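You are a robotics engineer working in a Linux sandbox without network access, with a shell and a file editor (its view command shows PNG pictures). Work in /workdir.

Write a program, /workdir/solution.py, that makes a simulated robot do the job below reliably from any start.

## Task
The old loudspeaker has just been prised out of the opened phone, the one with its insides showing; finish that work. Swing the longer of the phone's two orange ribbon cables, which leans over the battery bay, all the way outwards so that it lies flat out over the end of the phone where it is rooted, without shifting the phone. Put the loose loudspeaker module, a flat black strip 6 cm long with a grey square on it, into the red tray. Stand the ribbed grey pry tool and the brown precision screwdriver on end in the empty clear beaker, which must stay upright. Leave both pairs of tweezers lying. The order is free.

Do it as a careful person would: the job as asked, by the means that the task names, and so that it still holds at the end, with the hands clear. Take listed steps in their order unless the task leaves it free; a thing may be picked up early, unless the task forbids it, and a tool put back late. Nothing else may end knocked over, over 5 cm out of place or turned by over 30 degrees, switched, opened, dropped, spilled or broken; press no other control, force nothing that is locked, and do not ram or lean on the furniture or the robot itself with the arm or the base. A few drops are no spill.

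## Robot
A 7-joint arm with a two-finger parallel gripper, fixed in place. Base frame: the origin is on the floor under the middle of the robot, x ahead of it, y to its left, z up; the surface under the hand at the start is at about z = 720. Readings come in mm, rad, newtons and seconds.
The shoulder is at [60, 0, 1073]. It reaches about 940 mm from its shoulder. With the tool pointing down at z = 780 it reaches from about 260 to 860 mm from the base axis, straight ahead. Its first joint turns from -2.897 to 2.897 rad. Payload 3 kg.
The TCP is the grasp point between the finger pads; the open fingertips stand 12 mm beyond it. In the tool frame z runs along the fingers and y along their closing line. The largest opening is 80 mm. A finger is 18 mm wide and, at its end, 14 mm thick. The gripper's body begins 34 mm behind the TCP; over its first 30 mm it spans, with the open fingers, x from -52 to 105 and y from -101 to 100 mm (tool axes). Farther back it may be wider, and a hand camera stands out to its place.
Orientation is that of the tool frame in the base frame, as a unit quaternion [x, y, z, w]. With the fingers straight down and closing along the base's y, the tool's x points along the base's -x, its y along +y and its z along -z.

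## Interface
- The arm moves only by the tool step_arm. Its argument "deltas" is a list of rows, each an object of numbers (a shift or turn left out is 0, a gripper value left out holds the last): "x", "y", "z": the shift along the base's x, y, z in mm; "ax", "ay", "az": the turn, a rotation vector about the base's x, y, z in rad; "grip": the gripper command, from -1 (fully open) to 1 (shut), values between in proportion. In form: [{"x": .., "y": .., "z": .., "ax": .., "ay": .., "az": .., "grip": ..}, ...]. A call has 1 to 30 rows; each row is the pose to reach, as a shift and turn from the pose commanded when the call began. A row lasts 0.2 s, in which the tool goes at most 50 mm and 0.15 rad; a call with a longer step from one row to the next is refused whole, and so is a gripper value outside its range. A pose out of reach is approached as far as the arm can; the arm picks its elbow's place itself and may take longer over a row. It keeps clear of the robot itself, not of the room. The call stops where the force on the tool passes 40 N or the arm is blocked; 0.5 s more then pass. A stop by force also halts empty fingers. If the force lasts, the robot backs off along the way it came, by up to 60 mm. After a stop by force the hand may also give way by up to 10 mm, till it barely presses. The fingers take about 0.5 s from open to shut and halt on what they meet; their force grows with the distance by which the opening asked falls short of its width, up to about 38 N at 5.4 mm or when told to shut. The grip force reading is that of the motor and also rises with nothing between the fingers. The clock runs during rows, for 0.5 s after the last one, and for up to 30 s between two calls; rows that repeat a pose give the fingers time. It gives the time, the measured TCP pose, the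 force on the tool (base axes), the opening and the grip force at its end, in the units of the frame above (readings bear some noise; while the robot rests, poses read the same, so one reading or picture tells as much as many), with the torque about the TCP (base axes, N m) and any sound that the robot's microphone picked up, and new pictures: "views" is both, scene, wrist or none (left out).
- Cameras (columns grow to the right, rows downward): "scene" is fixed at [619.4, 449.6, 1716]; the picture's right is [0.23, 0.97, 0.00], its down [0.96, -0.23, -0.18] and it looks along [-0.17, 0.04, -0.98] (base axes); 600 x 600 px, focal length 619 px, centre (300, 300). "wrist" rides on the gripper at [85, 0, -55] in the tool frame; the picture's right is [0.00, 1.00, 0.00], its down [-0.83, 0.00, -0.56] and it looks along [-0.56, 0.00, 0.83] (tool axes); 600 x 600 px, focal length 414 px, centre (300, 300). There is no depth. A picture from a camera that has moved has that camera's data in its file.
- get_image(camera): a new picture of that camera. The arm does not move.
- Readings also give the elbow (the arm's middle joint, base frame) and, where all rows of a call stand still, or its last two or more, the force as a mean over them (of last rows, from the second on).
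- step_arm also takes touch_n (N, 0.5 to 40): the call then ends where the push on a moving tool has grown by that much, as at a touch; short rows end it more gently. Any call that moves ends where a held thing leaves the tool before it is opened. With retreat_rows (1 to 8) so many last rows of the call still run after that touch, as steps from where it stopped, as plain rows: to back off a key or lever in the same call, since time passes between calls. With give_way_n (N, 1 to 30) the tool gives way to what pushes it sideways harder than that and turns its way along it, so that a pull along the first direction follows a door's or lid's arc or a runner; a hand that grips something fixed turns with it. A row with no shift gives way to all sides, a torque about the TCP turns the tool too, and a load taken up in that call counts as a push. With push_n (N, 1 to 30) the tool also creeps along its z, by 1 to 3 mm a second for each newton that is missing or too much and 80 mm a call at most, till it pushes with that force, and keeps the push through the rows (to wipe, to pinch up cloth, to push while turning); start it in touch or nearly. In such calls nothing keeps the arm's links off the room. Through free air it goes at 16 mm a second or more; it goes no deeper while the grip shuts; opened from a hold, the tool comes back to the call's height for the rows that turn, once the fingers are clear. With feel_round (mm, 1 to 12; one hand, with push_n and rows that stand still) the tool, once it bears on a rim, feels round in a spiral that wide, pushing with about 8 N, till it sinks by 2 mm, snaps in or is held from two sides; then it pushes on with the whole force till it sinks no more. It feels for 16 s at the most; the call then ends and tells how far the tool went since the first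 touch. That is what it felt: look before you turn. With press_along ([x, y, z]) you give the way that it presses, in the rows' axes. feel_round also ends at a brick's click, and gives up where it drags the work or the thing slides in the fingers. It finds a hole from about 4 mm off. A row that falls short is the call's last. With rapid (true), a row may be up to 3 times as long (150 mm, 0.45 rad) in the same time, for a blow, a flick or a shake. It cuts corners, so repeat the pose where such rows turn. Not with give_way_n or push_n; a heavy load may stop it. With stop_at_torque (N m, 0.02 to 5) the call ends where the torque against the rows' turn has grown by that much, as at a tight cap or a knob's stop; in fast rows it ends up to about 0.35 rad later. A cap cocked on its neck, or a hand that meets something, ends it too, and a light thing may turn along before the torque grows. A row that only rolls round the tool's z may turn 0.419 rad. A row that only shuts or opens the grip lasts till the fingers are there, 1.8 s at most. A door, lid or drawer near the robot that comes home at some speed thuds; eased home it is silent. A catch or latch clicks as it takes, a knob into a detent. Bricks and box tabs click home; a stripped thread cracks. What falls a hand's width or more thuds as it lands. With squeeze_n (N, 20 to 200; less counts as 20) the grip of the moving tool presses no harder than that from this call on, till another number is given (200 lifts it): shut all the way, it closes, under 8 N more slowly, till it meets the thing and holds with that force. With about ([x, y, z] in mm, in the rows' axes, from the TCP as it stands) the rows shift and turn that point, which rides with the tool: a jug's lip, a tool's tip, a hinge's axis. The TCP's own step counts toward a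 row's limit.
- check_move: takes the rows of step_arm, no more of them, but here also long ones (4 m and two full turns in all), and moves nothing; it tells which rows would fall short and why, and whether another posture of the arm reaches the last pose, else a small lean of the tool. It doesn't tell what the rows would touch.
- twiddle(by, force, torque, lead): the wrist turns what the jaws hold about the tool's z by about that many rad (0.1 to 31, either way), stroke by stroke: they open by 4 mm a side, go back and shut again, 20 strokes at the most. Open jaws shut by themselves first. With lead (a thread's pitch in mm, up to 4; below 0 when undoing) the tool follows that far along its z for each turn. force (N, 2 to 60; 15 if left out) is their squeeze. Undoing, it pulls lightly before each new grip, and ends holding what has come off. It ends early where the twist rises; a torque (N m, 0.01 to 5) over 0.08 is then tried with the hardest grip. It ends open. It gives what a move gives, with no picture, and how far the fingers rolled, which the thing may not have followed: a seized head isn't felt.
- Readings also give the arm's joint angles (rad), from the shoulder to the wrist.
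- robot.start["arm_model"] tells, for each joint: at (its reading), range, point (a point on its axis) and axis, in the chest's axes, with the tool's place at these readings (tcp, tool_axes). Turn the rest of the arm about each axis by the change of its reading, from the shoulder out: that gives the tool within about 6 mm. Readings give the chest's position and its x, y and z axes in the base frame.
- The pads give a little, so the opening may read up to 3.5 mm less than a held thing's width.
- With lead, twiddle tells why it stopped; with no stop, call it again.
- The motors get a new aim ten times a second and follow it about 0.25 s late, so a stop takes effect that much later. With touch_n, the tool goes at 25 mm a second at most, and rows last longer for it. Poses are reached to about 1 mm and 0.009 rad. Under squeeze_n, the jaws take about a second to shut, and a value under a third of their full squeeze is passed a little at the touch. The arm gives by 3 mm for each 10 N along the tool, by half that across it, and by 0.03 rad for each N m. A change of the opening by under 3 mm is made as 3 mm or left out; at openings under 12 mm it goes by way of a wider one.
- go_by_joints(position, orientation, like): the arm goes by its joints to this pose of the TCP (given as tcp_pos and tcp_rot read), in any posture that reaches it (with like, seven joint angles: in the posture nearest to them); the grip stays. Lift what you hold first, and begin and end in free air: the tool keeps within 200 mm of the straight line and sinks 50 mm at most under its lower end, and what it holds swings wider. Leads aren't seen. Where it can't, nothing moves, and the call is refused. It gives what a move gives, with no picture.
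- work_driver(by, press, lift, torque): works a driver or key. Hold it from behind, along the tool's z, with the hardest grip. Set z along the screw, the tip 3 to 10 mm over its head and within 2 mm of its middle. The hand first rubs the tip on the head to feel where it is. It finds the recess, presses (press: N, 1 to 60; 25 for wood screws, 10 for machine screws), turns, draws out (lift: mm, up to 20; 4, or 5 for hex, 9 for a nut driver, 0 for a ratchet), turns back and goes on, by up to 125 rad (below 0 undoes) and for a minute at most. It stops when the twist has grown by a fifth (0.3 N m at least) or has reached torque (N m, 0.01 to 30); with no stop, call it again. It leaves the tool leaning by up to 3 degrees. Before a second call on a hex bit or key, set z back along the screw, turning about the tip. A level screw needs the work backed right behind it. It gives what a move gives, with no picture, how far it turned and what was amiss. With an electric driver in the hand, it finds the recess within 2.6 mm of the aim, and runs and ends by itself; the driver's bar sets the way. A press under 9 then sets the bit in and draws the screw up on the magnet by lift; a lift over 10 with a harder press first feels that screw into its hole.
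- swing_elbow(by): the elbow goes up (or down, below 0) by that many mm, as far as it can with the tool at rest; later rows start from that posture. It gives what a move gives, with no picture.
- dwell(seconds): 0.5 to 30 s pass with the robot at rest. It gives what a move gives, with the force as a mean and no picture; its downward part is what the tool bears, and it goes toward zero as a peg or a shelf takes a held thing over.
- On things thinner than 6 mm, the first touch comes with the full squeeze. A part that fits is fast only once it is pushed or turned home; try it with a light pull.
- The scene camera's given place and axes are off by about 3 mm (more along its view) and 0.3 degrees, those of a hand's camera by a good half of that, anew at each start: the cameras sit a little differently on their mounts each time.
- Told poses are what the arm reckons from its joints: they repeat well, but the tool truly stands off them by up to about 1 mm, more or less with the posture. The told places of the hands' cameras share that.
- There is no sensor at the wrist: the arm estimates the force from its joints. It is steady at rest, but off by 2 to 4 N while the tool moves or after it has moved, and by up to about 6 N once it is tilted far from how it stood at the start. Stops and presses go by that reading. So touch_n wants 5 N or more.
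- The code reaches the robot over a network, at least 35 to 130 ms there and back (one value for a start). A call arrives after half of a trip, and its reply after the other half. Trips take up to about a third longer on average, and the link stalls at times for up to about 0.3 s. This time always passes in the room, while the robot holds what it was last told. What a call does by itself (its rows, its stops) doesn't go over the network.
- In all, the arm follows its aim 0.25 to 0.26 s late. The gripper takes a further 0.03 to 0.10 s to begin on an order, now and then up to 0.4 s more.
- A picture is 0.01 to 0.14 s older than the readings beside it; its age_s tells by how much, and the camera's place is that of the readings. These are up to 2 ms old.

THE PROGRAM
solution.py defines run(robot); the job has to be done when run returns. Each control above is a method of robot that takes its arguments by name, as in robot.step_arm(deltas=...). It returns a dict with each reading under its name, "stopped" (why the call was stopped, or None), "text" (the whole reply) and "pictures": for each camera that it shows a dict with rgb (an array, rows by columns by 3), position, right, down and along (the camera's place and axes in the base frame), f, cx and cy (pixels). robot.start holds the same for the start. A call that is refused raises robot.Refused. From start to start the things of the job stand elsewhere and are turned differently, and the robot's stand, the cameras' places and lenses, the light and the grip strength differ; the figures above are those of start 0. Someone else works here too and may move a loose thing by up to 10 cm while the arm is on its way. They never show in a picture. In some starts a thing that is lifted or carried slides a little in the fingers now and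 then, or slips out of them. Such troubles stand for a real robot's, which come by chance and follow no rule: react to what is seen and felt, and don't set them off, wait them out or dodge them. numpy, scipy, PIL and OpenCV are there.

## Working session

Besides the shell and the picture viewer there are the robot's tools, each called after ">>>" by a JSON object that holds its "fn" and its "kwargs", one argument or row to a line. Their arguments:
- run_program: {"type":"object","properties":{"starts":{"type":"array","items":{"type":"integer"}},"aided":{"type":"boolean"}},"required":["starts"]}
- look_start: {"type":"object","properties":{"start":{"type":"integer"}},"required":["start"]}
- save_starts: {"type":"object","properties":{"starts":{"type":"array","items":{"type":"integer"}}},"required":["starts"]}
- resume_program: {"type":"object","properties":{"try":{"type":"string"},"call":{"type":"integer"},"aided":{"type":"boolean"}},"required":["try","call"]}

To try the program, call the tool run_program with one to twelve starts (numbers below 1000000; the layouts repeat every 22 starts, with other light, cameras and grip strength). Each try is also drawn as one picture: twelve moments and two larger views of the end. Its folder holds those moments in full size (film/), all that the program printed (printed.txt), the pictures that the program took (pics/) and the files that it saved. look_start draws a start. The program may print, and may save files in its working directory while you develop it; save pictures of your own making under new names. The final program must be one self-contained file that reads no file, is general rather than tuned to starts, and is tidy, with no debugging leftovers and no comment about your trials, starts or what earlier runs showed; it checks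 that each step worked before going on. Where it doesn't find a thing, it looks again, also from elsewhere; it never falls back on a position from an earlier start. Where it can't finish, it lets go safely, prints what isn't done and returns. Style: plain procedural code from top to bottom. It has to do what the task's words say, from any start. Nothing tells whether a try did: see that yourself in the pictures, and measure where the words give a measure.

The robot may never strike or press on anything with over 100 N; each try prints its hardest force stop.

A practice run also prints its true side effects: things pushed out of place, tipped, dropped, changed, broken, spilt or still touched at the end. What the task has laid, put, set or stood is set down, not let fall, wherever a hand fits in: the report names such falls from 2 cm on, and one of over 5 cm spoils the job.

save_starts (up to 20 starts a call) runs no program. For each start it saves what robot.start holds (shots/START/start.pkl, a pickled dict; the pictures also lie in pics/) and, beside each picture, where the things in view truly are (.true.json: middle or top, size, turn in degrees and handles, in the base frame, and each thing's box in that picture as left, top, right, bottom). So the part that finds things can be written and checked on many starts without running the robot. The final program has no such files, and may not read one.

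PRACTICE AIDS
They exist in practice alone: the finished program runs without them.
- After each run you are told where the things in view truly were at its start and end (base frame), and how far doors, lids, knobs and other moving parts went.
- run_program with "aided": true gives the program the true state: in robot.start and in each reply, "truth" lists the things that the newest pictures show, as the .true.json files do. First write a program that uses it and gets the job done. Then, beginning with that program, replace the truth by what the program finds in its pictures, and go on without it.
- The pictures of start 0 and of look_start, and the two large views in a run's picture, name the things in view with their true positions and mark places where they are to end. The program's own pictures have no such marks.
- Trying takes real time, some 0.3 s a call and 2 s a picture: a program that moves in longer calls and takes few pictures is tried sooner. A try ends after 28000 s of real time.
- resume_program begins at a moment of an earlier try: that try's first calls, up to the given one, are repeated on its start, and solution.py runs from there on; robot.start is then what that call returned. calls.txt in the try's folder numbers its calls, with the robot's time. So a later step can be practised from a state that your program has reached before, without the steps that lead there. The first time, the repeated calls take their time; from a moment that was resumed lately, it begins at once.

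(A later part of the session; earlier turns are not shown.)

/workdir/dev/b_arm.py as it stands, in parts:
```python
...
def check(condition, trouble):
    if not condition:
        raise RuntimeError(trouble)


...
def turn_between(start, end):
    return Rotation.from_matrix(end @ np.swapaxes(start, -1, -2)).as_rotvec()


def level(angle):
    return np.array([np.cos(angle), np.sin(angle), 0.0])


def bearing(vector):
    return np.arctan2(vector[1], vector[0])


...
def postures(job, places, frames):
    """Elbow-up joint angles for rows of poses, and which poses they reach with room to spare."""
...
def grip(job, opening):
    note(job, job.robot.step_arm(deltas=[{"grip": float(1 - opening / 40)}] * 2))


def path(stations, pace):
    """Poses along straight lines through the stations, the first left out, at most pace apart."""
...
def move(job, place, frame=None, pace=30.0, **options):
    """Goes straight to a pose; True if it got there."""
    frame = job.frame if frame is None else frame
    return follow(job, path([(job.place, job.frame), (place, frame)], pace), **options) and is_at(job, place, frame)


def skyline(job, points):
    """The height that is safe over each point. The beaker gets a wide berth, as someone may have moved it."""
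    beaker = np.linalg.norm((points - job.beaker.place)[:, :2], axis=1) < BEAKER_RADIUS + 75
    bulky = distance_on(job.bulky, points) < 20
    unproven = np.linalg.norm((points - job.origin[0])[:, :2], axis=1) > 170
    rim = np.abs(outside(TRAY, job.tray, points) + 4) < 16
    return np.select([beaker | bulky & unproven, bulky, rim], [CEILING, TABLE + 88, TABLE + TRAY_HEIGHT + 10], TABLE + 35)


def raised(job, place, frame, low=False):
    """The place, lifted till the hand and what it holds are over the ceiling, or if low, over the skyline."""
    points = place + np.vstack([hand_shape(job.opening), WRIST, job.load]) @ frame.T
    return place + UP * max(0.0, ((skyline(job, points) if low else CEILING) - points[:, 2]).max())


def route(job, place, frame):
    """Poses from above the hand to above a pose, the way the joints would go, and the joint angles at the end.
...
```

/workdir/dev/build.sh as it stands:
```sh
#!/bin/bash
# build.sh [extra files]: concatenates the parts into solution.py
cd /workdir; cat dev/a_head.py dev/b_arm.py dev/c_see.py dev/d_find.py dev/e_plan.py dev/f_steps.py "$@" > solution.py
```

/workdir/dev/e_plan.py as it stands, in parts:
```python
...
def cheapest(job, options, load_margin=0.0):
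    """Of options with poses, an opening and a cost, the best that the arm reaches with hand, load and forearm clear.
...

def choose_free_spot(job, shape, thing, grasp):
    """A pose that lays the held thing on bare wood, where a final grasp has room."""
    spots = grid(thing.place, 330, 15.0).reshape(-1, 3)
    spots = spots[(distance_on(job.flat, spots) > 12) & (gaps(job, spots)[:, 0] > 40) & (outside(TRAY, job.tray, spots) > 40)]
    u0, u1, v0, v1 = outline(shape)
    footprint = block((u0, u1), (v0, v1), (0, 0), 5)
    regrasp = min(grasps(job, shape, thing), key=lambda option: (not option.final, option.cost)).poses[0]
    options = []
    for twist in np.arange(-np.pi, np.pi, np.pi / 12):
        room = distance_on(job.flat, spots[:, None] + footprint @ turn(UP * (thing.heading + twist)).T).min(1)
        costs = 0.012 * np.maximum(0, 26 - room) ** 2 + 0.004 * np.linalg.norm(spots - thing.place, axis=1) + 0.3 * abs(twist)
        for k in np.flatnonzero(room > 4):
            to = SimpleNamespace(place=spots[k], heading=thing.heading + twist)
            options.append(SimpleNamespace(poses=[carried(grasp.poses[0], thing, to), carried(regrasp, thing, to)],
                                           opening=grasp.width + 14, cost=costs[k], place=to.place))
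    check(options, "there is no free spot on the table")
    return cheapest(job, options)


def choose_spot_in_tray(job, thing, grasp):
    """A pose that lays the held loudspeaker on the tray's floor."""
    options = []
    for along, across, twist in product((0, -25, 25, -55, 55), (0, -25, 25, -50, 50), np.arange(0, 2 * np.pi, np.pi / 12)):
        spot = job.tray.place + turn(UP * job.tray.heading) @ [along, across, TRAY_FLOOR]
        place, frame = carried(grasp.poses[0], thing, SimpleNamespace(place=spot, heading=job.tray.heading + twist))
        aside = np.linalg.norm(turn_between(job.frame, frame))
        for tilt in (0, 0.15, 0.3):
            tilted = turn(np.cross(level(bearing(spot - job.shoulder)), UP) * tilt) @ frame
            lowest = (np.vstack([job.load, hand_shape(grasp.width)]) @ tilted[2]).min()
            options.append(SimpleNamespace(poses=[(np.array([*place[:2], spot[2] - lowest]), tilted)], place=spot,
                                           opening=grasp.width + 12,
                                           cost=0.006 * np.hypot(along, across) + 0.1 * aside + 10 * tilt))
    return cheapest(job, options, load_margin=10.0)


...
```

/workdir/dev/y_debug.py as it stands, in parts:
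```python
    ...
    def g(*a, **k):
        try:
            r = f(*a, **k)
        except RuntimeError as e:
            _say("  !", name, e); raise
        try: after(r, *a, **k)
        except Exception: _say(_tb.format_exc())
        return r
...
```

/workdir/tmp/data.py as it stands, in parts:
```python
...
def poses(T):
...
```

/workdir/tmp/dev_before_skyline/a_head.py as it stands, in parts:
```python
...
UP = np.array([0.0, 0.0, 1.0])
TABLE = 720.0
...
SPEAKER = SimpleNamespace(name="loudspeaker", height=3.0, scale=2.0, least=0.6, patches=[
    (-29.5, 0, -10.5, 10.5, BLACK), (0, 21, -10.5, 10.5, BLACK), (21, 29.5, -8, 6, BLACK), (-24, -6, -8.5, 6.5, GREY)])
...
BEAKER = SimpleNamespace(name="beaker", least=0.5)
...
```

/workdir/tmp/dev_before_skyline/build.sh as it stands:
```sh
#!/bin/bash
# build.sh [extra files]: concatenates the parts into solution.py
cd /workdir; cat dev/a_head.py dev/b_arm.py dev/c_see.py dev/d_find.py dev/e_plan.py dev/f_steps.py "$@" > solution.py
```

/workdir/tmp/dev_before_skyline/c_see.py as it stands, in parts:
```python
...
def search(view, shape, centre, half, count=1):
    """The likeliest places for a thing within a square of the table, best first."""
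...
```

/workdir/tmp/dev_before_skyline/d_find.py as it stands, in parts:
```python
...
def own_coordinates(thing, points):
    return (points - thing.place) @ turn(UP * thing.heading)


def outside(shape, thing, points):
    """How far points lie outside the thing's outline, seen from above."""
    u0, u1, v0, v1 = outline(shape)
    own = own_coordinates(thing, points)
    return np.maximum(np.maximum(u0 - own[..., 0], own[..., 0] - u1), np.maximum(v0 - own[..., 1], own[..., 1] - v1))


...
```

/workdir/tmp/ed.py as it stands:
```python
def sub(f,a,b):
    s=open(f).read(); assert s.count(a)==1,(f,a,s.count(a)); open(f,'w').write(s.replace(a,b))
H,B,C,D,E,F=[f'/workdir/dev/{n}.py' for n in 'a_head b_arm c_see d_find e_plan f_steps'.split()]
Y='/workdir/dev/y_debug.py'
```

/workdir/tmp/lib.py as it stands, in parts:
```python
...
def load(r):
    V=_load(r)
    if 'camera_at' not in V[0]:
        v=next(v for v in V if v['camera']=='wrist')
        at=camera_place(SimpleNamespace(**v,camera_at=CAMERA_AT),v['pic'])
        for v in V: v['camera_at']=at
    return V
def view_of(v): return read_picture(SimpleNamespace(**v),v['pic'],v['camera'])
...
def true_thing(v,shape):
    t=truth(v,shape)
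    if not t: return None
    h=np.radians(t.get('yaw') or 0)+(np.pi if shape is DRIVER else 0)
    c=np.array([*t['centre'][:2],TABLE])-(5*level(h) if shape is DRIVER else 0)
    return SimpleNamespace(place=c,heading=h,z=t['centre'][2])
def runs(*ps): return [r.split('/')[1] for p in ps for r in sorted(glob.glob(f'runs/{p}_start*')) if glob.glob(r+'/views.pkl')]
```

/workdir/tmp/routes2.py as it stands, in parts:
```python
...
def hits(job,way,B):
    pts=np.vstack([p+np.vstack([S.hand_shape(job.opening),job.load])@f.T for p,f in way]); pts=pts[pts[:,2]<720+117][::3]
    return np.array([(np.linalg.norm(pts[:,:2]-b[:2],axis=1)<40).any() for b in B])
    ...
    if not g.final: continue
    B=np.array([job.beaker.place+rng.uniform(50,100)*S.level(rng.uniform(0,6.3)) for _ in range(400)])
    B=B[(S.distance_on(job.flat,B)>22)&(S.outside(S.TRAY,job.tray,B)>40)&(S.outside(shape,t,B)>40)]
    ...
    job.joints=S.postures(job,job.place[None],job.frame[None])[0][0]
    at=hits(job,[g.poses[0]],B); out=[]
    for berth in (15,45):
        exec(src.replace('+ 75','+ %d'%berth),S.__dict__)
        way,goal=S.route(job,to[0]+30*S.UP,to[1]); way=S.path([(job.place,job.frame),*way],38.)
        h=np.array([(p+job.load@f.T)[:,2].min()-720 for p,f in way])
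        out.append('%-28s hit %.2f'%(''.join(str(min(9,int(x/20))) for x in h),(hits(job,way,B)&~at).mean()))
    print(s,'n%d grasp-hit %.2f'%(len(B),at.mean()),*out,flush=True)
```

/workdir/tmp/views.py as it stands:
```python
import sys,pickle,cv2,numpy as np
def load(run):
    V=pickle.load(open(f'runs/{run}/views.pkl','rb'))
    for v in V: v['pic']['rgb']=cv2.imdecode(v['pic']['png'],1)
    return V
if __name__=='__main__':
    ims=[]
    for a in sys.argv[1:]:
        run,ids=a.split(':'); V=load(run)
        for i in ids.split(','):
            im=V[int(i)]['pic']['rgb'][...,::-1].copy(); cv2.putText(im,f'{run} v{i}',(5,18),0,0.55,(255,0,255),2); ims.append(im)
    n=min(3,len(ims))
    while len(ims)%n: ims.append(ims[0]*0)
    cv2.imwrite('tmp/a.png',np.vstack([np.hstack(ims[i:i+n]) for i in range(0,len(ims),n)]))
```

```bash
cd /workdir; python3 - <<'EOF'
import sys,re; sys.path.insert(0,'tmp')
from ed import *
sub(E,'''def choose_free_spot(''','''def choose_retreat(job):
    """A pose at the hand's height but farther from the beaker, from which the way on can stay low."""
    away = level(bearing(job.place - job.beaker.place))
    return cheapest(job, [SimpleNamespace(poses=[(job.place + share * reach * away, job.frame) for share in (1, 0.7, 0.3)],
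                                          opening=job.opening, cost=-0.004 * reach) for reach in (0, 40, 80, 110)])


def choose_free_spot(''')
s=open('tmp/routes2.py').read()
s=s.replace("    at=hits(job,[g.poses[0]],B); out=[]","""    at=hits(job,[g.poses[0]],B); out=[]
    leg=S.path([(job.place,job.frame),S.choose_retreat(job).poses[0]],24); out.append('%3.0f'%np.linalg.norm(leg[-1][0]-job.place)); job.place=leg[-1][0]
    job.joints=S.postures(job,job.place[None],job.frame[None])[0][0]""").replace("hits(job,way,B)&","hits(job,leg+way,B)&").replace("(15,45)","(25,45)")
open('tmp/routes2.py','w').write(s)
EOF
dev/build.sh; python3 tmp/routes2.py "range(0,22,2)" > tmp/o1 2>&1 & python3 tmp/routes2.py "range(1,22,2)" > tmp/o2 2>&1; wait; sort -n tmp/o1 tmp/o2
```

```text
0 n247 grasp-hit 0.46  40 1333333111                   hit 0.00 2466444443111                hit 0.00
1 n215 grasp-hit 0.13 110 1223333333111                hit 0.00 1223333333111                hit 0.00
2 n260 grasp-hit 0.37 110 1111134666666643333333111    hit 0.24 1113456666666666433333111    hit 0.02
3 n236 grasp-hit 0.18 110 11111346666644333111         hit 0.16 111134666666665433111        hit 0.16
4 n250 grasp-hit 0.30 110 1111224555543333331          hit 0.12 11134666666654333331         hit 0.08
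6 n240 grasp-hit 0.40  40 223333111                    hit 0.00 34433333111                  hit 0.00
7 n251 grasp-hit 0.30 110 11113466666666664312223333311 hit 0.16 1113456667777666532223333311 hit 0.10
8 n234 grasp-hit 0.39 110 1111223566666666643333333111 hit 0.25 111234666666666666433333111  hit 0.06
9 n234 grasp-hit 0.33 110 11111111112222233311         hit 0.01 11134666666543222233311      hit 0.00
10 n256 grasp-hit 0.33 110 111111111111223333311        hit 0.09 111111111111223333311        hit 0.09
11 n192 grasp-hit 0.30 110 11111222233333333113566      hit 0.00 11111222233333333113566      hit 0.00
12 n255 grasp-hit 0.31 110 111233333331111              hit 0.00 111233333331111              hit 0.00
13 n116 grasp-hit 0.09 110 111113467888888777777777     hit 0.00 111135688888888888777777     hit 0.00
14 n209 grasp-hit 0.16 110 11111112233333333331111      hit 0.00 11111112233333333331111      hit 0.00
15 n227 grasp-hit 0.00  40 123333111                    hit 0.00 123333111                    hit 0.00
16 n243 grasp-hit 0.27 110 1111111222234444443233332211111 hit 0.23 1111122356666666666643332211111 hit 0.15
17 n245 grasp-hit 0.40 110 1111134566664222333321       hit 0.20 1111346666666654333321       hit 0.01
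18 n239 grasp-hit 0.13 110 132333333333111              hit 0.12 13246666643333111            hit 0.07
19 n220 grasp-hit 0.30 110 1111112222233333222111111    hit 0.09 1111222356666666664222111111 hit 0.05
20 n243 grasp-hit 0.00 110 11111111111222233311         hit 0.00 11111111111222233311         hit 0.00
21 n221 grasp-hit 0.19 110 1111111122233333331113466665322 hit 0.04 111111113555433333331113466665322 hit 0.05
```

```bash
cd /workdir; cat > tmp/watch.py <<'EOF'
exec(open('tmp/lib.py').read())
import re
for r in runs(*sys.argv[1:]):
    V=load(r); L=open(f'runs/{r}/log.txt').read(); out=[]; b=None; first=None
    ids={int(i):n[0] for n,i in re.findall(r'search (loudspeaker|screwdriver|pry tool|opened phone) v(\d+) wrist',L)}
    ids.update({int(i):n[0].upper() for n,i in re.findall(r'confirm (loudspeaker|screwdriver|pry tool|opened phone) v(\d+)',L)})
    for i,v in enumerate(V):
        t=true_thing(v,BEAKER)
        if t is not None: b=t.place
        if v['camera']=='scene': first=b
        if i in ids:
            s=search(view_of(v),BEAKER,first,110)[0]; d=np.linalg.norm(s.place-b); m=np.linalg.norm(first-b)>15
            if m or (d>12 and s.score>0.3) or (ids[i] in 'lL'): out.append(f"{ids[i]}{i}:{s.score:.2f}{'' if d<12 else '!%.0f'%d}{' MOVED' if m else ''}")
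    print(r[4:],*out)
EOF
python3 tmp/watch.py 017 > tmp/o1 2>&1 & python3 tmp/watch.py 011 012 > tmp/o2 2>&1; wait; cat tmp/o1 tmp/o2
```

```text
start40 l7:0.48 L8:0.15!144 l11:0.47 L12:0.20!116 l15:0.09!119 L16:0.13 l17:0.31 l45:0.48
start41 l7:0.62 L8:0.16!104 l11:0.60 L12:0.16 l13:0.55 l41:0.50
start42 o2:0.18!12 MOVED O3:0.00!90 MOVED o4:0.00!90 MOVED l8:0.31 L9:0.05!74 l10:0.10!114 l30:0.18!115
start43 l7:0.89 L8:0.15!98 l9:0.28!106 l29:0.40
start44 l7:0.49 L8:0.29 l9:0.25 l29:0.49
start45 l7:0.27!96 L8:0.15!111 l9:0.09!124 l29:0.41
start46 l7:0.46 L8:0.15!139 l11:0.47 L12:0.12!14 l13:0.10!127 l57:0.27
start47 l7:0.50 L8:0.20!116 l9:0.22!72 l45:0.35
start48 l7:0.67 L8:0.22!120 l9:0.06!143 l29:0.52
start49 l7:0.63 L8:0.19!83 l9:0.15!88 L10:0.02!76 l11:0.27 l31:0.47
start50 l7:0.58 L8:0.21!130 l9:0.33 l29:0.45
start51 l7:0.53 L8:0.17!109 l11:0.00 L12:0.00 l13:0.19!109 l33:0.42
start10 l6:0.45 L7:0.14!145 l9:0.00 l34:0.00
start11 l6:0.53 L7:0.20!120 l9:0.19!94 l33:0.48
start12 l6:0.46 L7:0.17!134 l8:0.24 l10:0.45 L11:0.16!137 l13:0.14!151 l44:0.44
start13 o2:0.34!120 l6:0.48 L7:0.17!108 MOVED l9:0.33 MOVED l34:0.41
start14 l6:0.52 l8:0.54 l10:0.66 L11:0.16 l13:0.50 l37:0.52
start15 l6:0.27!153 L7:0.16!154 l9:0.10!148 l33:0.11!148
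start16 l6:0.57 L7:0.16!149 MOVED l9:0.24!115 MOVED l34:0.20!76
start17 l6:0.40!131 L7:0.17!147 l9:0.00 s13:0.40!131 l40:0.15!105
start18 l6:0.50 L7:0.17!114 l9:0.37!133 l33:0.51
start9 l6:0.45 L7:0.12!104 l8:0.10!116 l32:0.25
start12 l7:0.43 L8:0.15!136 l11:0.46 L12:0.14 l13:0.14!116 l36:0.47
start19 l7:0.61 L8:0.16!104 l9:0.54 l39:0.48
start20 l7:0.21 L8:0.00 l9:0.09!88 l25:0.00
start21 l7:0.69 L8:0.18!97 l9:0.37 l25:0.33!37
start5 l7:0.52 L8:0.39 l9:0.13!96 L10:0.03!98 l13:0.16!120 L14:0.01!112 l15:0.27 l40:0.47
start9 l7:0.49 L8:0.12!97 MOVED l12:0.00 L13:0.00 l14:0.25!121 l37:0.32
```

```bash
cd /workdir; sed -i 's/BEAKER_RADIUS + 75/BEAKER_RADIUS + 70/' dev/b_arm.py; cat > tmp/z_cycle.py <<'EOF'

_acc = accomplish
def accomplish(job, shape, step, verify):
    return _acc(job, shape, step, verify) if shape is SPEAKER else True
def check_cable(job, shape): pass
def check_tool(job, shape): pass
_pu = pick_up; _n = [0]
def pick_up(job, shape, thing, grasp):
    r = _pu(job, shape, thing, grasp)
    _n[0] += 1
    if _n[0] < 2:
        move(job, job.place + 100 * UP)
        grip(job, job.width + 10); job.width = 0.0
        check(False, "let fall on purpose")
    return r
EOF
dev/build.sh dev/y_debug.py tmp/z_cycle.py
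```

```text
(no output)
```

>>> {"fn": "run_program", "kwargs": {
  "starts": [40,25],
  "aided": true
}}

```text
start 40: the program ran to its end; ended at 120 s after 49 calls; force stops 0; side effects: none; picture: runs/027_start40/film.png
truly, at the start (base frame, mm): wide orange flat cable middle [521.0, 450.0, 734.0], turned to 158.0 degrees (shut 0.0, open 180.0); old loudspeaker module middle [637.0, 500.0, 722.0], turned -90.0 degrees; red job tray middle [771.0, 325.0, 745.0], turned 93.0 degrees; ribbed pry tool middle [501.0, 685.0, 724.0], turned 171.0 degrees; clear water beaker middle [695.0, 588.0, 778.0], turned -165.0 degrees; precision screwdriver middle [539.0, 644.0, 726.0], turned -37.0 degrees
truly, at the end (base frame, mm): old loudspeaker module middle [772.0, 326.0, 726.0], turned 3.0 degrees; red job tray middle [771.0, 325.0, 745.0], turned 93.0 degrees; ribbed pry tool middle [501.0, 685.0, 724.0], turned 171.0 degrees; clear water beaker middle [695.0, 588.0, 778.0], turned -165.0 degrees; precision screwdriver middle [539.0, 644.0, 726.0], turned -37.0 degrees; ports drawer middle [699.0, 117.0, 839.0], slid to 0.0 (shut 0.0, open 105.0); brackets drawer middle [699.0, 117.0, 788.0], slid to 0.0 (shut 0.0, open 105.0); old phone battery pull tab middle [587.0, 306.0, 722.0], turned to -9.0 degrees (shut -9.0, open 180.0); old phone battery lead middle [580.0, 385.0, 723.0], turned to -0.1 degrees (shut -10.0, open 170.0); teal phone middle [885.0, 490.0, 724.0], turned -94.0 degrees; old phone battery middle [558.0, 334.0, 722.0], turned -136.0 degrees; scrap drawer middle [699.0, 117.0, 737.0], slid to 0.0 (shut 0.0, open 105.0); cameras drawer middle [699.0, 30.0, 839.0], slid to 0.0 (shut 0.0, open 105.0); wide cable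 plug middle [524.0, 503.0, 764.0], turned to -11.0 degrees (shut -25.0, open 1.0); small steel bracket middle [592.0, 520.0, 720.0], turned -90.0 degrees; wide cable middle middle [523.0, 478.0, 747.0], turned to -7.1 degrees (shut -25.0, open 1.0)
truly, parts that move: wide orange flat cable turns from 0 (shut) to 180 (open) degrees: 158 at the start, 158 to 158 on the way, 158 at the end; old phone battery pull tab turns from -9 (shut) to 180 (open) degrees: -9 at the start, -9 to -9 on the way, -9 at the end; short brown flat cable turns from 0 (shut) to 100 (open) degrees: -0 at the start, -0 to -0 on the way, -0 at the end; ports drawer slides from 0 (shut) to 105 (open) mm: 0 at the start, 0 to 0 on the way, 0 at the end; wide cable middle turns from -25 (shut) to 1 (open) degrees: -7.1 at the start, -7.1 to -7.1 on the way, -7.1 at the end; wide cable plug turns from -25 (shut) to 1 (open) degrees: -11 at the start, -11 to -11 on the way, -11 at the end; brackets drawer slides from 0 (shut) to 105 (open) mm: 0 at the start, 0 to 0 on the way, 0 at the end; cameras drawer slides from 0 (shut) to 105 (open) mm: 0 at the start, 0 to 0 on the way, 0 at the end
stow_speaker: let fall on purpose
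check_speaker: the loudspeaker has not been set down
All done.

start 25: the program ran to its end; ended at 119 s after 49 calls; force stops 0; side effects: none; picture: runs/027_start25/film.png
truly, at the start (base frame, mm): wide orange flat cable middle [421.0, 500.0, 734.0], turned to 158.0 degrees (shut 0.0, open 180.0); old loudspeaker module middle [537.0, 550.0, 722.0], turned -90.0 degrees; red job tray middle [657.0, 339.0, 745.0], turned -94.0 degrees; ribbed pry tool middle [401.0, 735.0, 724.0], turned 171.0 degrees; clear water beaker middle [624.0, 589.0, 778.0], turned 18.0 degrees; precision screwdriver middle [438.0, 694.0, 726.0], turned -37.0 degrees
truly, at the end (base frame, mm): wide orange flat cable middle [421.0, 500.0, 734.0], turned to 158.0 degrees (shut 0.0, open 180.0); old loudspeaker module middle [656.0, 337.0, 726.0], turned 176.0 degrees; red job tray middle [657.0, 339.0, 745.0], turned -94.0 degrees; ribbed pry tool middle [401.0, 735.0, 724.0], turned 171.0 degrees; clear water beaker middle [624.0, 589.0, 778.0], turned 18.0 degrees; precision screwdriver middle [438.0, 694.0, 726.0], turned -37.0 degrees; ports drawer middle [599.0, 167.0, 839.0], slid to 0.0 (shut 0.0, open 105.0); brackets drawer middle [599.0, 167.0, 788.0], slid to 0.0 (shut 0.0, open 105.0); cameras drawer middle [599.0, 80.0, 839.0], slid to 0.0 (shut 0.0, open 105.0); scrap drawer middle [599.0, 167.0, 737.0], slid to 0.0 (shut 0.0, open 105.0); small parts cabinet middle [595.0, 80.0, 798.0], turned 90.0 degrees; trays drawer middle [599.0, 80.0, 788.0], slid to 0.0 (shut 0.0, open 105.0); old phone battery pull tab middle [486.0, 356.0, 722.0], turned to -9.0 degrees (shut -9.0, open 180.0); old phone battery middle [458.0, 384.0, 722.0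], turned -136.0 degrees; teal phone middle [785.0, 540.0, 724.0], turned -94.0 degrees; speakers drawer middle [599.0, -7.0, 839.0], slid to 0.0 (shut 0.0, open 105.0)
truly, parts that move: wide orange flat cable turns from 0 (shut) to 180 (open) degrees: 158 at the start, 158 to 158 on the way, 158 at the end; ports drawer slides from 0 (shut) to 105 (open) mm: 0 at the start, 0 to 0 on the way, 0 at the end; old phone battery pull tab turns from -9 (shut) to 180 (open) degrees: -9 at the start, -9 to -9 on the way, -9 at the end; cameras drawer slides from 0 (shut) to 105 (open) mm: 0 at the start, 0 to 0 on the way, 0 at the end; brackets drawer slides from 0 (shut) to 105 (open) mm: 0 at the start, 0 to 0 on the way, 0 at the end; short brown flat cable turns from 0 (shut) to 100 (open) degrees: -0 at the start, -0 to -0 on the way, -0 at the end; trays drawer slides from 0 (shut) to 105 (open) mm: 0 at the start, 0 to 0 on the way, 0 at the end; wide cable middle turns from -25 (shut) to 1 (open) degrees: -7.1 at the start, -7.1 to -5.3 on the way, -5.3 at the end
stow_speaker: let fall on purpose
check_speaker: the loudspeaker has not been set down
All done.
```

```bash
cd /workdir
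python3 - <<'EOF'
import sys,re; sys.path.insert(0,'tmp')
from ed import *
s=open(E).read()
a=s.index("def choose_retreat("); b=s.index("def choose_free_spot(")
s=s[:a]+s[b:]
open(E,'w').write(s)
sub(E,'''    """A pose that lays the held loudspeaker on the tray's floor."""''','''    """A pose that lays the held loudspeaker on the tray's floor, best one that the hand can come to low over the rim."""''')
sub(E,'''        aside = np.linalg.norm(turn_between(job.frame, frame))
        for tilt in (0, 0.15, 0.3):''','''        cost = (0.006 * np.hypot(along, across) + 0.1 * np.linalg.norm(turn_between(job.frame, frame))
                + 0.015 * (raised(job, place, frame, low=True) - place)[2])
        for tilt in (0, 0.15, 0.3):''')
sub(E,'''                                           opening=grasp.width + 12,
                                           cost=0.006 * np.hypot(along, across) + 0.1 * aside + 10 * tilt))''','''                                           opening=grasp.width + 12, cost=cost + 10 * tilt))''')
s=open('tmp/routes2.py').read()
s=s[:s.index("    B=np.array([job.b")]+'''    job.flat=S.NOTHING; job.place,job.frame=g.poses[-1][0]+25*S.UP,g.poses[-1][1]; job.origin=g.poses[-1]; job.width=job.opening=g.width
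    job.joints=S.postures(job,job.place[None],job.frame[None])[0][0]
    t0=time.time(); o=S.choose_spot_in_tray(job,t,g); to=o.poses[0]; t0=time.time()-t0
    way,goal=S.route(job,to[0]+30*S.UP,to[1]); way=S.path([(job.place,job.frame),*way],38.)
    h=np.array([(p+job.load@f.T)[:,2].min()-720 for p,f in way]); inside=np.array([S.outside(S.TRAY,job.tray,p+job.load.mean(0)@f.T)<0 for p,f in way])
    print(s,'END' if g.width>40 else '   ','%-34s'%''.join(str(min(9,int(x/20))) if i else 'abcdefghij'[min(9,int(x/20))] for x,i in zip(h,inside)),'risk %.1fs'%(0.2*(inside&(h>54)).sum()+max(0,h[-1]-54)/25),'c%.1f'%o.total,np.minimum(o.least,99),S.own_coordinates(job.tray,o.place)[:2],'%.1fs'%t0,flush=True)
'''
open('tmp/routes2.py','w').write(s)
EOF
dev/build.sh; python3 tmp/routes2.py "range(0,22,2)" > tmp/o1 2>&1 & python3 tmp/routes2.py "range(1,22,2)" > tmp/o2 2>&1; wait; sort -n tmp/o1 tmp/o2
```

```text
0 END dfgiiiiihge444431                  risk 1.0s c0.5 [99.  9. 96. 68. 99.] [0. 0.] 0.8s
1     dfgiiiih666665311                  risk 1.4s c0.7 [99.  7. 34. 34. 99.] [0. 0.] 0.5s
2     dfgiiiiiiiiiihgg6433111            risk 0.8s c0.5 [99.  9. 99. 99. 99.] [0. 0.] 0.8s
3     dfgiiiiiiiiii8765555531            risk 1.8s c0.6 [85.  9. 81. 75. 99.] [0. 0.] 0.6s
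4     dfgiiiiiiiihg66666431              risk 1.4s c0.8 [84.  9. 93. 85. 99.] [ -0. -25.] 0.4s
6 END dfgiiiihg5433111                   risk 0.8s c0.5 [99.  9. 51. 50. 99.] [0. 0.] 0.4s
7     dfgiiiiiiiiiihhgffed333311         risk 0.8s c0.6 [99. 10. 81. 81. 99.] [0. 0.] 0.5s
8     dfgiiiiiiiiiiihhg6643333111        risk 1.4s c0.6 [99. 11. 99. 98. 99.] [0. 0.] 0.5s
9     dfgiiiiiihggeddd33331              risk 0.8s c0.9 [99.  7. 93. 93. 99.] [0. 0.] 0.5s
10     degiiiiihgggggeccd3333111          risk 0.8s c0.5 [99.  9. 44. 43. 99.] [0. 0.] 0.5s
11     cefhiiiiiiiiii88887543313566       risk 6.0s c3.5 [99.  9. 12. 12. 99.] [0. 0.] 1.0s
12     dfgiiiiiihg666643111               risk 1.2s c0.6 [99.  8. 66. 58. 99.] [0. 0.] 0.5s
13     cefhiiiiii8888888777777            risk 6.4s c2.4 [16.  9. 99. 99. 99.] [  0. -25.] 0.6s
14     dfgiiiiiiiiiii8887543331111        risk 1.8s c0.6 [99.  9. 22. 20. 99.] [0. 0.] 0.5s
15 END bbbcd333111                        risk 0.6s c0.5 [99.  9. 47. 46. 99.] [0. 0.] 0.7s
16     dfgiiiiiiiiiiiihg666642111111      risk 1.2s c0.8 [99.  9. 75. 75. 99.] [-0. 25.] 0.9s
17     degiiiiiiihgggfe3321               risk 0.6s c2.4 [99.  7. 89. 81. 99.] [ 25. -25.] 1.0s
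18     dfgiiiiiiih65555311                risk 1.2s c0.6 [99.  9. 99. 99. 99.] [0. 0.] 0.8s
19     dfgiiiiiiiiiii8666664311111        risk 1.6s c0.8 [99.  9. 61. 58. 99.] [ -0. -25.] 0.6s
20     bbbbbbbbbbcccc233321               risk 1.0s c2.1 [99.  9. 96. 83. 99.] [ -0. -25.] 1.5s
21     dfgiiiiiiiiiiiiii8766654331134555322 risk 3.0s c1.0 [99.  9. 36. 15. 99.] [ 0. 25.] 1.0s
```

```bash
cd /workdir && ls dev tmp | head -100 && wc -l dev/*.py solution.py && cat dev/build.sh
```

```text
dev:
a_head.py
b_arm.py
build.sh
c_see.py
d_find.py
e_plan.py
f_steps.py
x_drop.py
y_debug.py
z_collect.py
z_probe.py
z_resume.py

tmp:
a.png
avg.py
b.png
base.py
bk.py
box.py
cal.py
cand.py
cand2.py
cand3.py
cands.pkl
conf.py
data.py
dev_before_skyline
ed.py
evalsee.py
fit.py
fit2.py
fit3.py
fit4.py
fl.py
fp.py
fs.py
handgeo.py
lib.py
m0.png
m1.png
m2.png
m3.png
m4.png
m5.png
maps.py
maps2.py
mkresume.py
mont.py
moved.py
o1
o2
ov.py
ov2.py
ovt.py
pads.py
pads2.py
pl.sh
plan.py
reach.py
reg.py
reg2.py
room.py
room2.py
room3.py
routes.py
routes2.py
shift.py
slide.py
solution_017.py
solution_keep.py
st.py
st2.py
st3.py
stdata.py
stparts.pkl
strips.pkl
sum.sh
views.py
walls.py
watch.py
z_cycle.py
z_side.py
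    58 dev/a_head.py
   220 dev/b_arm.py
   336 dev/c_see.py
   136 dev/d_find.py
   239 dev/e_plan.py
   204 dev/f_steps.py
    29 dev/x_drop.py
    78 dev/y_debug.py
    17 dev/z_collect.py
    21 dev/z_probe.py
    15 dev/z_resume.py
  1193 solution.py
  2546 total
#!/bin/bash
# build.sh [extra files]: concatenates the parts into solution.py
cd /workdir; cat dev/a_head.py dev/b_arm.py dev/c_see.py dev/d_find.py dev/e_plan.py dev/f_steps.py "$@" > solution.py
```

```bash
cd /workdir && cat dev/a_head.py dev/b_arm.py
```

```text
"""Finishes the phone job: ribbon cable out flat, loudspeaker into the tray, two tools into the beaker.

Lengths are in mm and angles in rad, in the robot's base frame unless a comment says otherwise.
"""
from itertools import product
from types import SimpleNamespace

import cv2
import numpy as np
from scipy import fft, ndimage, optimize
from scipy.spatial.transform import Rotation

UP = np.array([0.0, 0.0, 1.0])
TABLE = 720.0
CEILING = TABLE + 175.0                           # the things around the work stay under this
CAMERA_AT = np.array([85.0, 0.0, -55.0])          # hand camera, tool frame
CAMERA_ALONG = np.array([-0.563, 0.0, 0.826])
PAD_FACE = (9.0, 9.2, -5.9)                       # the side of a pad that this camera sees: its back, tip and root

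BEAKER_RADIUS, BEAKER_FOOT, BEAKER_HEIGHT, BEAKER_FLOOR = 39.5, 36.0, 115.0, 4.0
TRAY_HEIGHT, TRAY_FLOOR = 50.0, 3.0
BULKY_HEIGHT = 60.0

# Colours are log brightness, redness and blueness, each relative to the table's wood.
BLACK, GREY, STEEL = (-0.95, -0.11, 0.39), (-0.15, -0.1, 0.35), (-0.12, -0.16, 0.42)
GREEN, COPPER, RED = (-1.0, -0.3, 0.33), (-0.65, 0.23, 0.1), (-0.95, 0.75, 0.33)
BRONZE, BRASS, DULL_BROWN = (-0.42, 0.01, 0.11), (-0.75, 0.04, -0.03), (-0.62, -0.03, 0.22)
EMPHASIS = np.array([1.0, 2.0, 2.0])
TINT = np.array([0.0, 0.03, -0.09])               # of what is seen through the beaker's wall

# Each thing as seen from above: the height of its outline over the table, the map scale for a search,
# the least match that counts, and its patches (from and to along it, from and to across it, colour).
PHONE = SimpleNamespace(name="opened phone", height=5.0, scale=3.0, least=0.45, patches=[
    (-75, 75, -36.5, 36.5, BLACK), (-37, 48, -33, 35, GREY), (-21, 36, 9, 14, BLACK), (10, 47, -28, -20, COPPER),
    (-61, -42, -6, 22, GREY), (-61, -54, -31, -9, GREY), (53, 68, -25, -7, GREY), (50, 72, 0, 22, GREEN)])
TRAY = SimpleNamespace(name="red tray", height=TRAY_HEIGHT, scale=4.0, least=0.75, patches=[
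    (-120, 120, -95, 95, RED)])
SPEAKER = SimpleNamespace(name="loudspeaker", height=3.0, scale=2.0, least=0.6, patches=[
    (-29.5, 0, -10.5, 10.5, BLACK), (0, 21, -10.5, 10.5, BLACK), (21, 29.5, -8, 6, BLACK), (-24, -6, -8.5, 6.5, GREY)])
DRIVER = SimpleNamespace(name="screwdriver", height=6.5, scale=2.0, least=0.3, patches=[
    (-54, -13, -5, 5, BRONZE), (-13, 10, -6.2, 6.2, BRONZE), (10, 30, -6.2, 6.2, BRONZE), (30, 38, -4, 4, BRONZE),
    (38, 58.5, -0.9, 0.9, BRONZE), (-58.5, -52, -7.5, 7.5, BRASS), (-50, -43, -5, 5, (-1.1, -0.09, 0.33))])
PRY = SimpleNamespace(name="pry tool", height=4.5, scale=2.0, least=0.35, patches=[
    (-80, -63, -4.5, 4.5, DULL_BROWN), (-63, -28, -4.5, 4.5, STEEL), (-28, 6, -4.5, 4.5, STEEL),
    (6, 40, -4.5, 4.5, STEEL), (40, 58, -3.8, 3.8, DULL_BROWN), (58, 78, -2, 2, (-0.25, -0.05, 0.27))])
BEAKER = SimpleNamespace(name="beaker", least=0.5)
TOOLS = (DRIVER, PRY)

# How each loose thing is held: the height of its middle, and the places along it with the width there.
# The tools can be stood up only from a place behind the last figure.
SPEAKER.middle, SPEAKER.width, SPEAKER.holds = 1.5, 21.0, (0, -7, 7, -14, 14, -20, -24)
DRIVER.middle, DRIVER.width, DRIVER.holds, DRIVER.top = 7.0, 10.0, (-39, -35, -30, -24, -10, 5, 18), -34
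PRY.middle, PRY.width, PRY.holds, PRY.top = 4.5, 9.0, (-54, -46, -34, -24, -14, -5, 3, 10, 20), -45
SPEAKER.presses, DRIVER.presses, PRY.presses = (0, -15, 12), (-35, 0, 22), (-70, -40, -10, 30)

HINGE = np.array([49.1, 26.7, 7.0])               # root of the long cable: along and across the phone, and up
BENCH = 480.0                                     # half the side of the square that the scene camera is searched in
NOTHING = SimpleNamespace(corner=np.zeros(2), scale=1.0, field=np.full((1, 1), 999.0))      # an empty chart

# ---------------------------------------------------------------- geometry and the arm

def check(condition, trouble):
    if not condition:
        raise RuntimeError(trouble)


def doubt(job, condition, place, trouble):
    """A check by a faint sign, which yields once the thing has been found at the same place again."""
    if not condition and all(np.linalg.norm(place - earlier) > 6 for earlier in job.doubted):
        job.doubted.append(place)
        raise RuntimeError(trouble)


def turn(vector):
    return Rotation.from_rotvec(vector).as_matrix()


def turn_between(start, end):
    return Rotation.from_matrix(end @ np.swapaxes(start, -1, -2)).as_rotvec()


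def level(angle):
    return np.array([np.cos(angle), np.sin(angle), 0.0])


def bearing(vector):
    return np.arctan2(vector[1], vector[0])


def hand_axes(heading, lean=0.0, roll=0.0):
    """Tool axes with the camera looking towards heading; lean swings the fingers that way, roll to the left."""
    ahead = level(heading)
    left = np.cross(UP, ahead)
    return turn(ahead * roll) @ turn(-left * lean) @ np.column_stack([-ahead, left, -UP])


def forward(job, joints):
    """For rows of joint angles: the TCP, the tool axes, and each joint's point and axis."""
    model = job.model
    rotation = np.tile(np.eye(3), (len(joints), 1, 1))
    shift = np.tile(job.chest, (len(joints), 1))
    points, axes = [], []
    for j in range(7):
        points.append(rotation @ model["point"][j] + shift)
        axes.append(rotation @ model["axis"][j])
        step = turn(axes[j] * (joints[:, j:j + 1] - model["at"][j]))
        rotation = step @ rotation
        shift = np.einsum("nij,nj->ni", step, shift - points[j]) + points[j]
    return (rotation @ model["tcp"] + shift, rotation @ model["tool_axes"].T,
            np.stack(points, 1), np.stack(axes, 1))


def postures(job, places, frames):
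    """Elbow-up joint angles for rows of poses, and which poses they reach with room to spare."""
    low, high = job.model["range"][:, 0] + 0.12, job.model["range"][:, 1] - 0.12
    low[3] = 0.56
    wrists = places - 207 * frames[:, :, 2] - job.shoulder
    swing = np.arctan2(wrists[:, 1], wrists[:, 0])
    roll = swing - np.arctan2(-frames[:, 0, 1], frames[:, 1, 1])
    middle = (low[6] + high[6]) / 2
    joints = np.tile([0.0, 0.7, 0.0, 1.5, 0.0, 1.0, 0.0], (len(places), 1))
    joints[:, 0], joints[:, 6] = swing, (roll - middle + np.pi) % (2 * np.pi) - np.pi + middle
    freedom = np.tile([1.0, 1.0, 0.2, 1.0, 1.0, 1.0, 1.0], (len(places), 1))
    weight = freedom
    for _ in range(40):
        tcp, tool, points, axes = forward(job, joints)
        error = np.hstack([(places - tcp) / 300, turn_between(tool, frames)])
        jacobian = np.concatenate([np.cross(axes, tcp[:, None] - points) / 300, axes], 2) * weight[:, :, None]
        normal = np.swapaxes(jacobian, 1, 2) @ jacobian + 0.002 * np.eye(6)
        step = weight * (jacobian @ np.linalg.solve(normal, error[:, :, None]))[:, :, 0]
        wanted = joints + step / np.maximum(1, np.abs(step).max(1, keepdims=True) / 0.3)
        joints = np.clip(wanted, low, high)
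        weight = np.where(joints == wanted, freedom, 0.05)
    return joints, np.abs(error).max(1) < 0.003


def note(job, reply):
    job.reply = reply
    job.place = np.array(reply["tcp_pos"], float)
    job.frame = Rotation.from_quat(reply["tcp_rot"]).as_matrix()
    job.joints = np.array(reply["joint angles"], float)
    job.opening = reply["opening"]


def follow(job, poses, opening=None, **options):
    """Runs the tool through closely spaced poses; False if it was stopped on the way."""
    for first in range(0, len(poses), 30):
        rows = []
        for place, frame in poses[first:first + 30]:
            values = [*(place - job.place), *turn_between(job.frame, frame)]
            rows.append(dict(zip(("x", "y", "z", "ax", "ay", "az"), map(float, values))))
            if opening is not None:
                rows[-1]["grip"] = float(1 - opening / 40)
        note(job, job.robot.step_arm(deltas=rows, **options))
        check(job.opening > job.width - 4, "it slipped out of the fingers")
        if job.reply["stopped"]:
            return False
    return True


def grip(job, opening):
    note(job, job.robot.step_arm(deltas=[{"grip": float(1 - opening / 40)}] * 2))


def path(stations, pace):
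    """Poses along straight lines through the stations, the first left out, at most pace apart."""
    poses = []
    for start, end in zip(stations, stations[1:]):
        shift, twist = end[0] - start[0], turn_between(start[1], end[1])
        count = int(max(1, np.ceil(np.linalg.norm(shift) / pace), np.ceil(np.linalg.norm(twist) / 0.11)))
        poses += [(start[0] + shift * k / count, turn(twist * k / count) @ start[1]) for k in range(1, count + 1)]
    return poses


def is_at(job, place, frame):
    return np.linalg.norm(job.place - place) < 3 and np.linalg.norm(turn_between(job.frame, frame)) < 0.04


def move(job, place, frame=None, pace=30.0, **options):
    """Goes straight to a pose; True if it got there."""
    frame = job.frame if frame is None else frame
    return follow(job, path([(job.place, job.frame), (place, frame)], pace), **options) and is_at(job, place, frame)


def skyline(job, points):
    """The height that is safe over each point. The beaker gets a wide berth, as someone may have moved it."""
    beaker = np.linalg.norm((points - job.beaker.place)[:, :2], axis=1) < BEAKER_RADIUS + 70
    bulky = distance_on(job.bulky, points) < 20
    unproven = np.linalg.norm((points - job.origin[0])[:, :2], axis=1) > 170
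    rim = np.abs(outside(TRAY, job.tray, points) + 4) < 16
    return np.select([beaker | bulky & unproven, bulky, rim], [CEILING, TABLE + 88, TABLE + TRAY_HEIGHT + 10], TABLE + 35)


def raised(job, place, frame, low=False):
    """The place, lifted till the hand and what it holds are over the ceiling, or if low, over the skyline."""
    points = place + np.vstack([hand_shape(job.opening), WRIST, job.load]) @ frame.T
    return place + UP * max(0.0, ((skyline(job, points) if low else CEILING) - points[:, 2]).max())


def route(job, place, frame):
    """Poses from above the hand to above a pose, the way the joints would go, and the joint angles at the end.

    A held thing is kept as low as may be, so that it can't fall far.
    """
    goal = postures(job, (place if job.width else raised(job, place, frame))[None], frame[None])[0][0]
    count = int(np.abs(goal - job.joints).max() / 0.2) + 2
    between = list(zip(*forward(job, np.linspace(job.joints, goal, count))[:2]))[1:-1]
    way = [(job.place, job.frame), *between, (place, frame)]
    if not job.width:
        return [(raised(job, at, axes), axes) for at, axes in way], goal
    way = way[:1] + path(way, 24.0)
    lifts = ndimage.maximum_filter1d([raised(job, at, axes, low=True)[2] - at[2] for at, axes in way], 3)
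    return [(at + lift * UP, axes) for (at, axes), lift in zip(way, lifts)], goal


def travel(job, place, frame, opening=None):
    """Goes up, over the bench and gently down to a pose."""
    way, goal = route(job, place, frame)
    if way[0][0][2] > job.place[2] + 2:
        move(job, *way[0])
        check(job.place[2] > way[0][0][2] - 20, "the hand could not rise")
    follow(job, path([(job.place, job.frame), *way[1:]], 38.0), opening)
    if not is_at(job, *way[-1]) or (not job.width and np.abs(job.joints - goal).max() > 0.7):
        move(job, raised(job, job.place, job.frame) + 35 * UP)
        note(job, job.robot.go_by_joints(position=(raised(job, place, frame) + 35 * UP).tolist(), like=goal.tolist(),
                                         orientation=Rotation.from_matrix(frame).as_quat().tolist()))
        move(job, *way[-1])
    check(is_at(job, place, frame) or move(job, place, frame, pace=5.0, touch_n=12), "the hand did not get to its place")


def lower(job, place, beyond):
    """Lowers the hand gently to a place and a little beyond; how far over the place it came to rest."""
    if move(job, place + 7 * UP, pace=5.0, touch_n=9):
        move(job, place - beyond * UP, pace=1.0, touch_n=5)
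    return job.place[2] - place[2]


def block(x, y, z, spacing):
    """Points on the faces of a box."""
    ticks = [np.linspace(a, b, int(np.ceil(abs(b - a) / spacing)) + 1) for a, b in (x, y, z)]
    grid = np.stack(np.meshgrid(*ticks, indexing="ij"), -1)
    inside = np.zeros(grid.shape[:3], bool)
    inside[1:-1, 1:-1, 1:-1] = True
    return grid[~inside]


HAND_BODY = np.vstack([
    block((-23, 23), (-103, 103), (-52, -34), 6), block((-31, 31), (-103, 103), (-110, -66), 15),
    block((-53, -32), (-17, 17), (-84, -47), 7), block((74, 104), (-14, 14), (-84, -55), 8),
    block((30, 74), (-6, 6), (-98, -76), 12), block((-70, 45), (-85, 50), (-160, -114), 25)])
WRIST = block((-105, 105), (-105, 105), (-207, -207), 53)
PAD = block((-9, 9), (0, 0), (-8, 12), 1.0)
FINGER = np.vstack([block((-9, 9), (0, 14), (-8, 12), 4.7), block((-10, 10), (8, 20), (-17, -12), 5),
                    block((-10.5, 10.5), (12, 26), (-33, -22), 5.5)])


def hand_shape(opening):
    finger = FINGER + [0, opening / 2, 0]
    return np.vstack([finger, finger * [1, -1, 1], HAND_BODY])


def look_from(job, target, height, facing):
    """A hand pose from which the camera sees the target from above, or slantwise if it is to face a given way."""
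    outward = bearing(target - job.shoulder)
    places, frames, costs = [], [], []
    for heading, lean, slant, spread in product(outward + np.arange(-1.8, 3.3, 0.3), (-0.3, 0, 0.3),
                                                (0.1, 0.3, 0.5, 0.7), (0, 0.3)):
        frame = turn(np.cross(level(outward), UP) * spread) @ hand_axes(heading, lean)
        sight = (level(heading) * np.sin(slant) - UP * np.cos(slant)) @ frame
        aside = np.linalg.norm(sight - CAMERA_ALONG)
        if aside < 0.36 and sight @ np.cross(CAMERA_ALONG, [0, 1, 0]) < 0.05:
            places.append(raised(job, target - frame @ (sight * height / np.cos(slant) + CAMERA_AT), frame))
            frames.append(frame)
            fault = slant if facing is None else 3 * (0.7 - slant + np.linalg.norm(level(heading) - level(facing)))
            costs.append(fault + aside + 0.3 * spread)
    joints, reached = postures(job, np.array(places), np.array(frames))
    costs = np.array(costs) + 0.12 * np.abs(joints - job.joints).max(1) + 9 * ~reached
    return (places[costs.argmin()], frames[costs.argmin()]) if reached.any() else None
```

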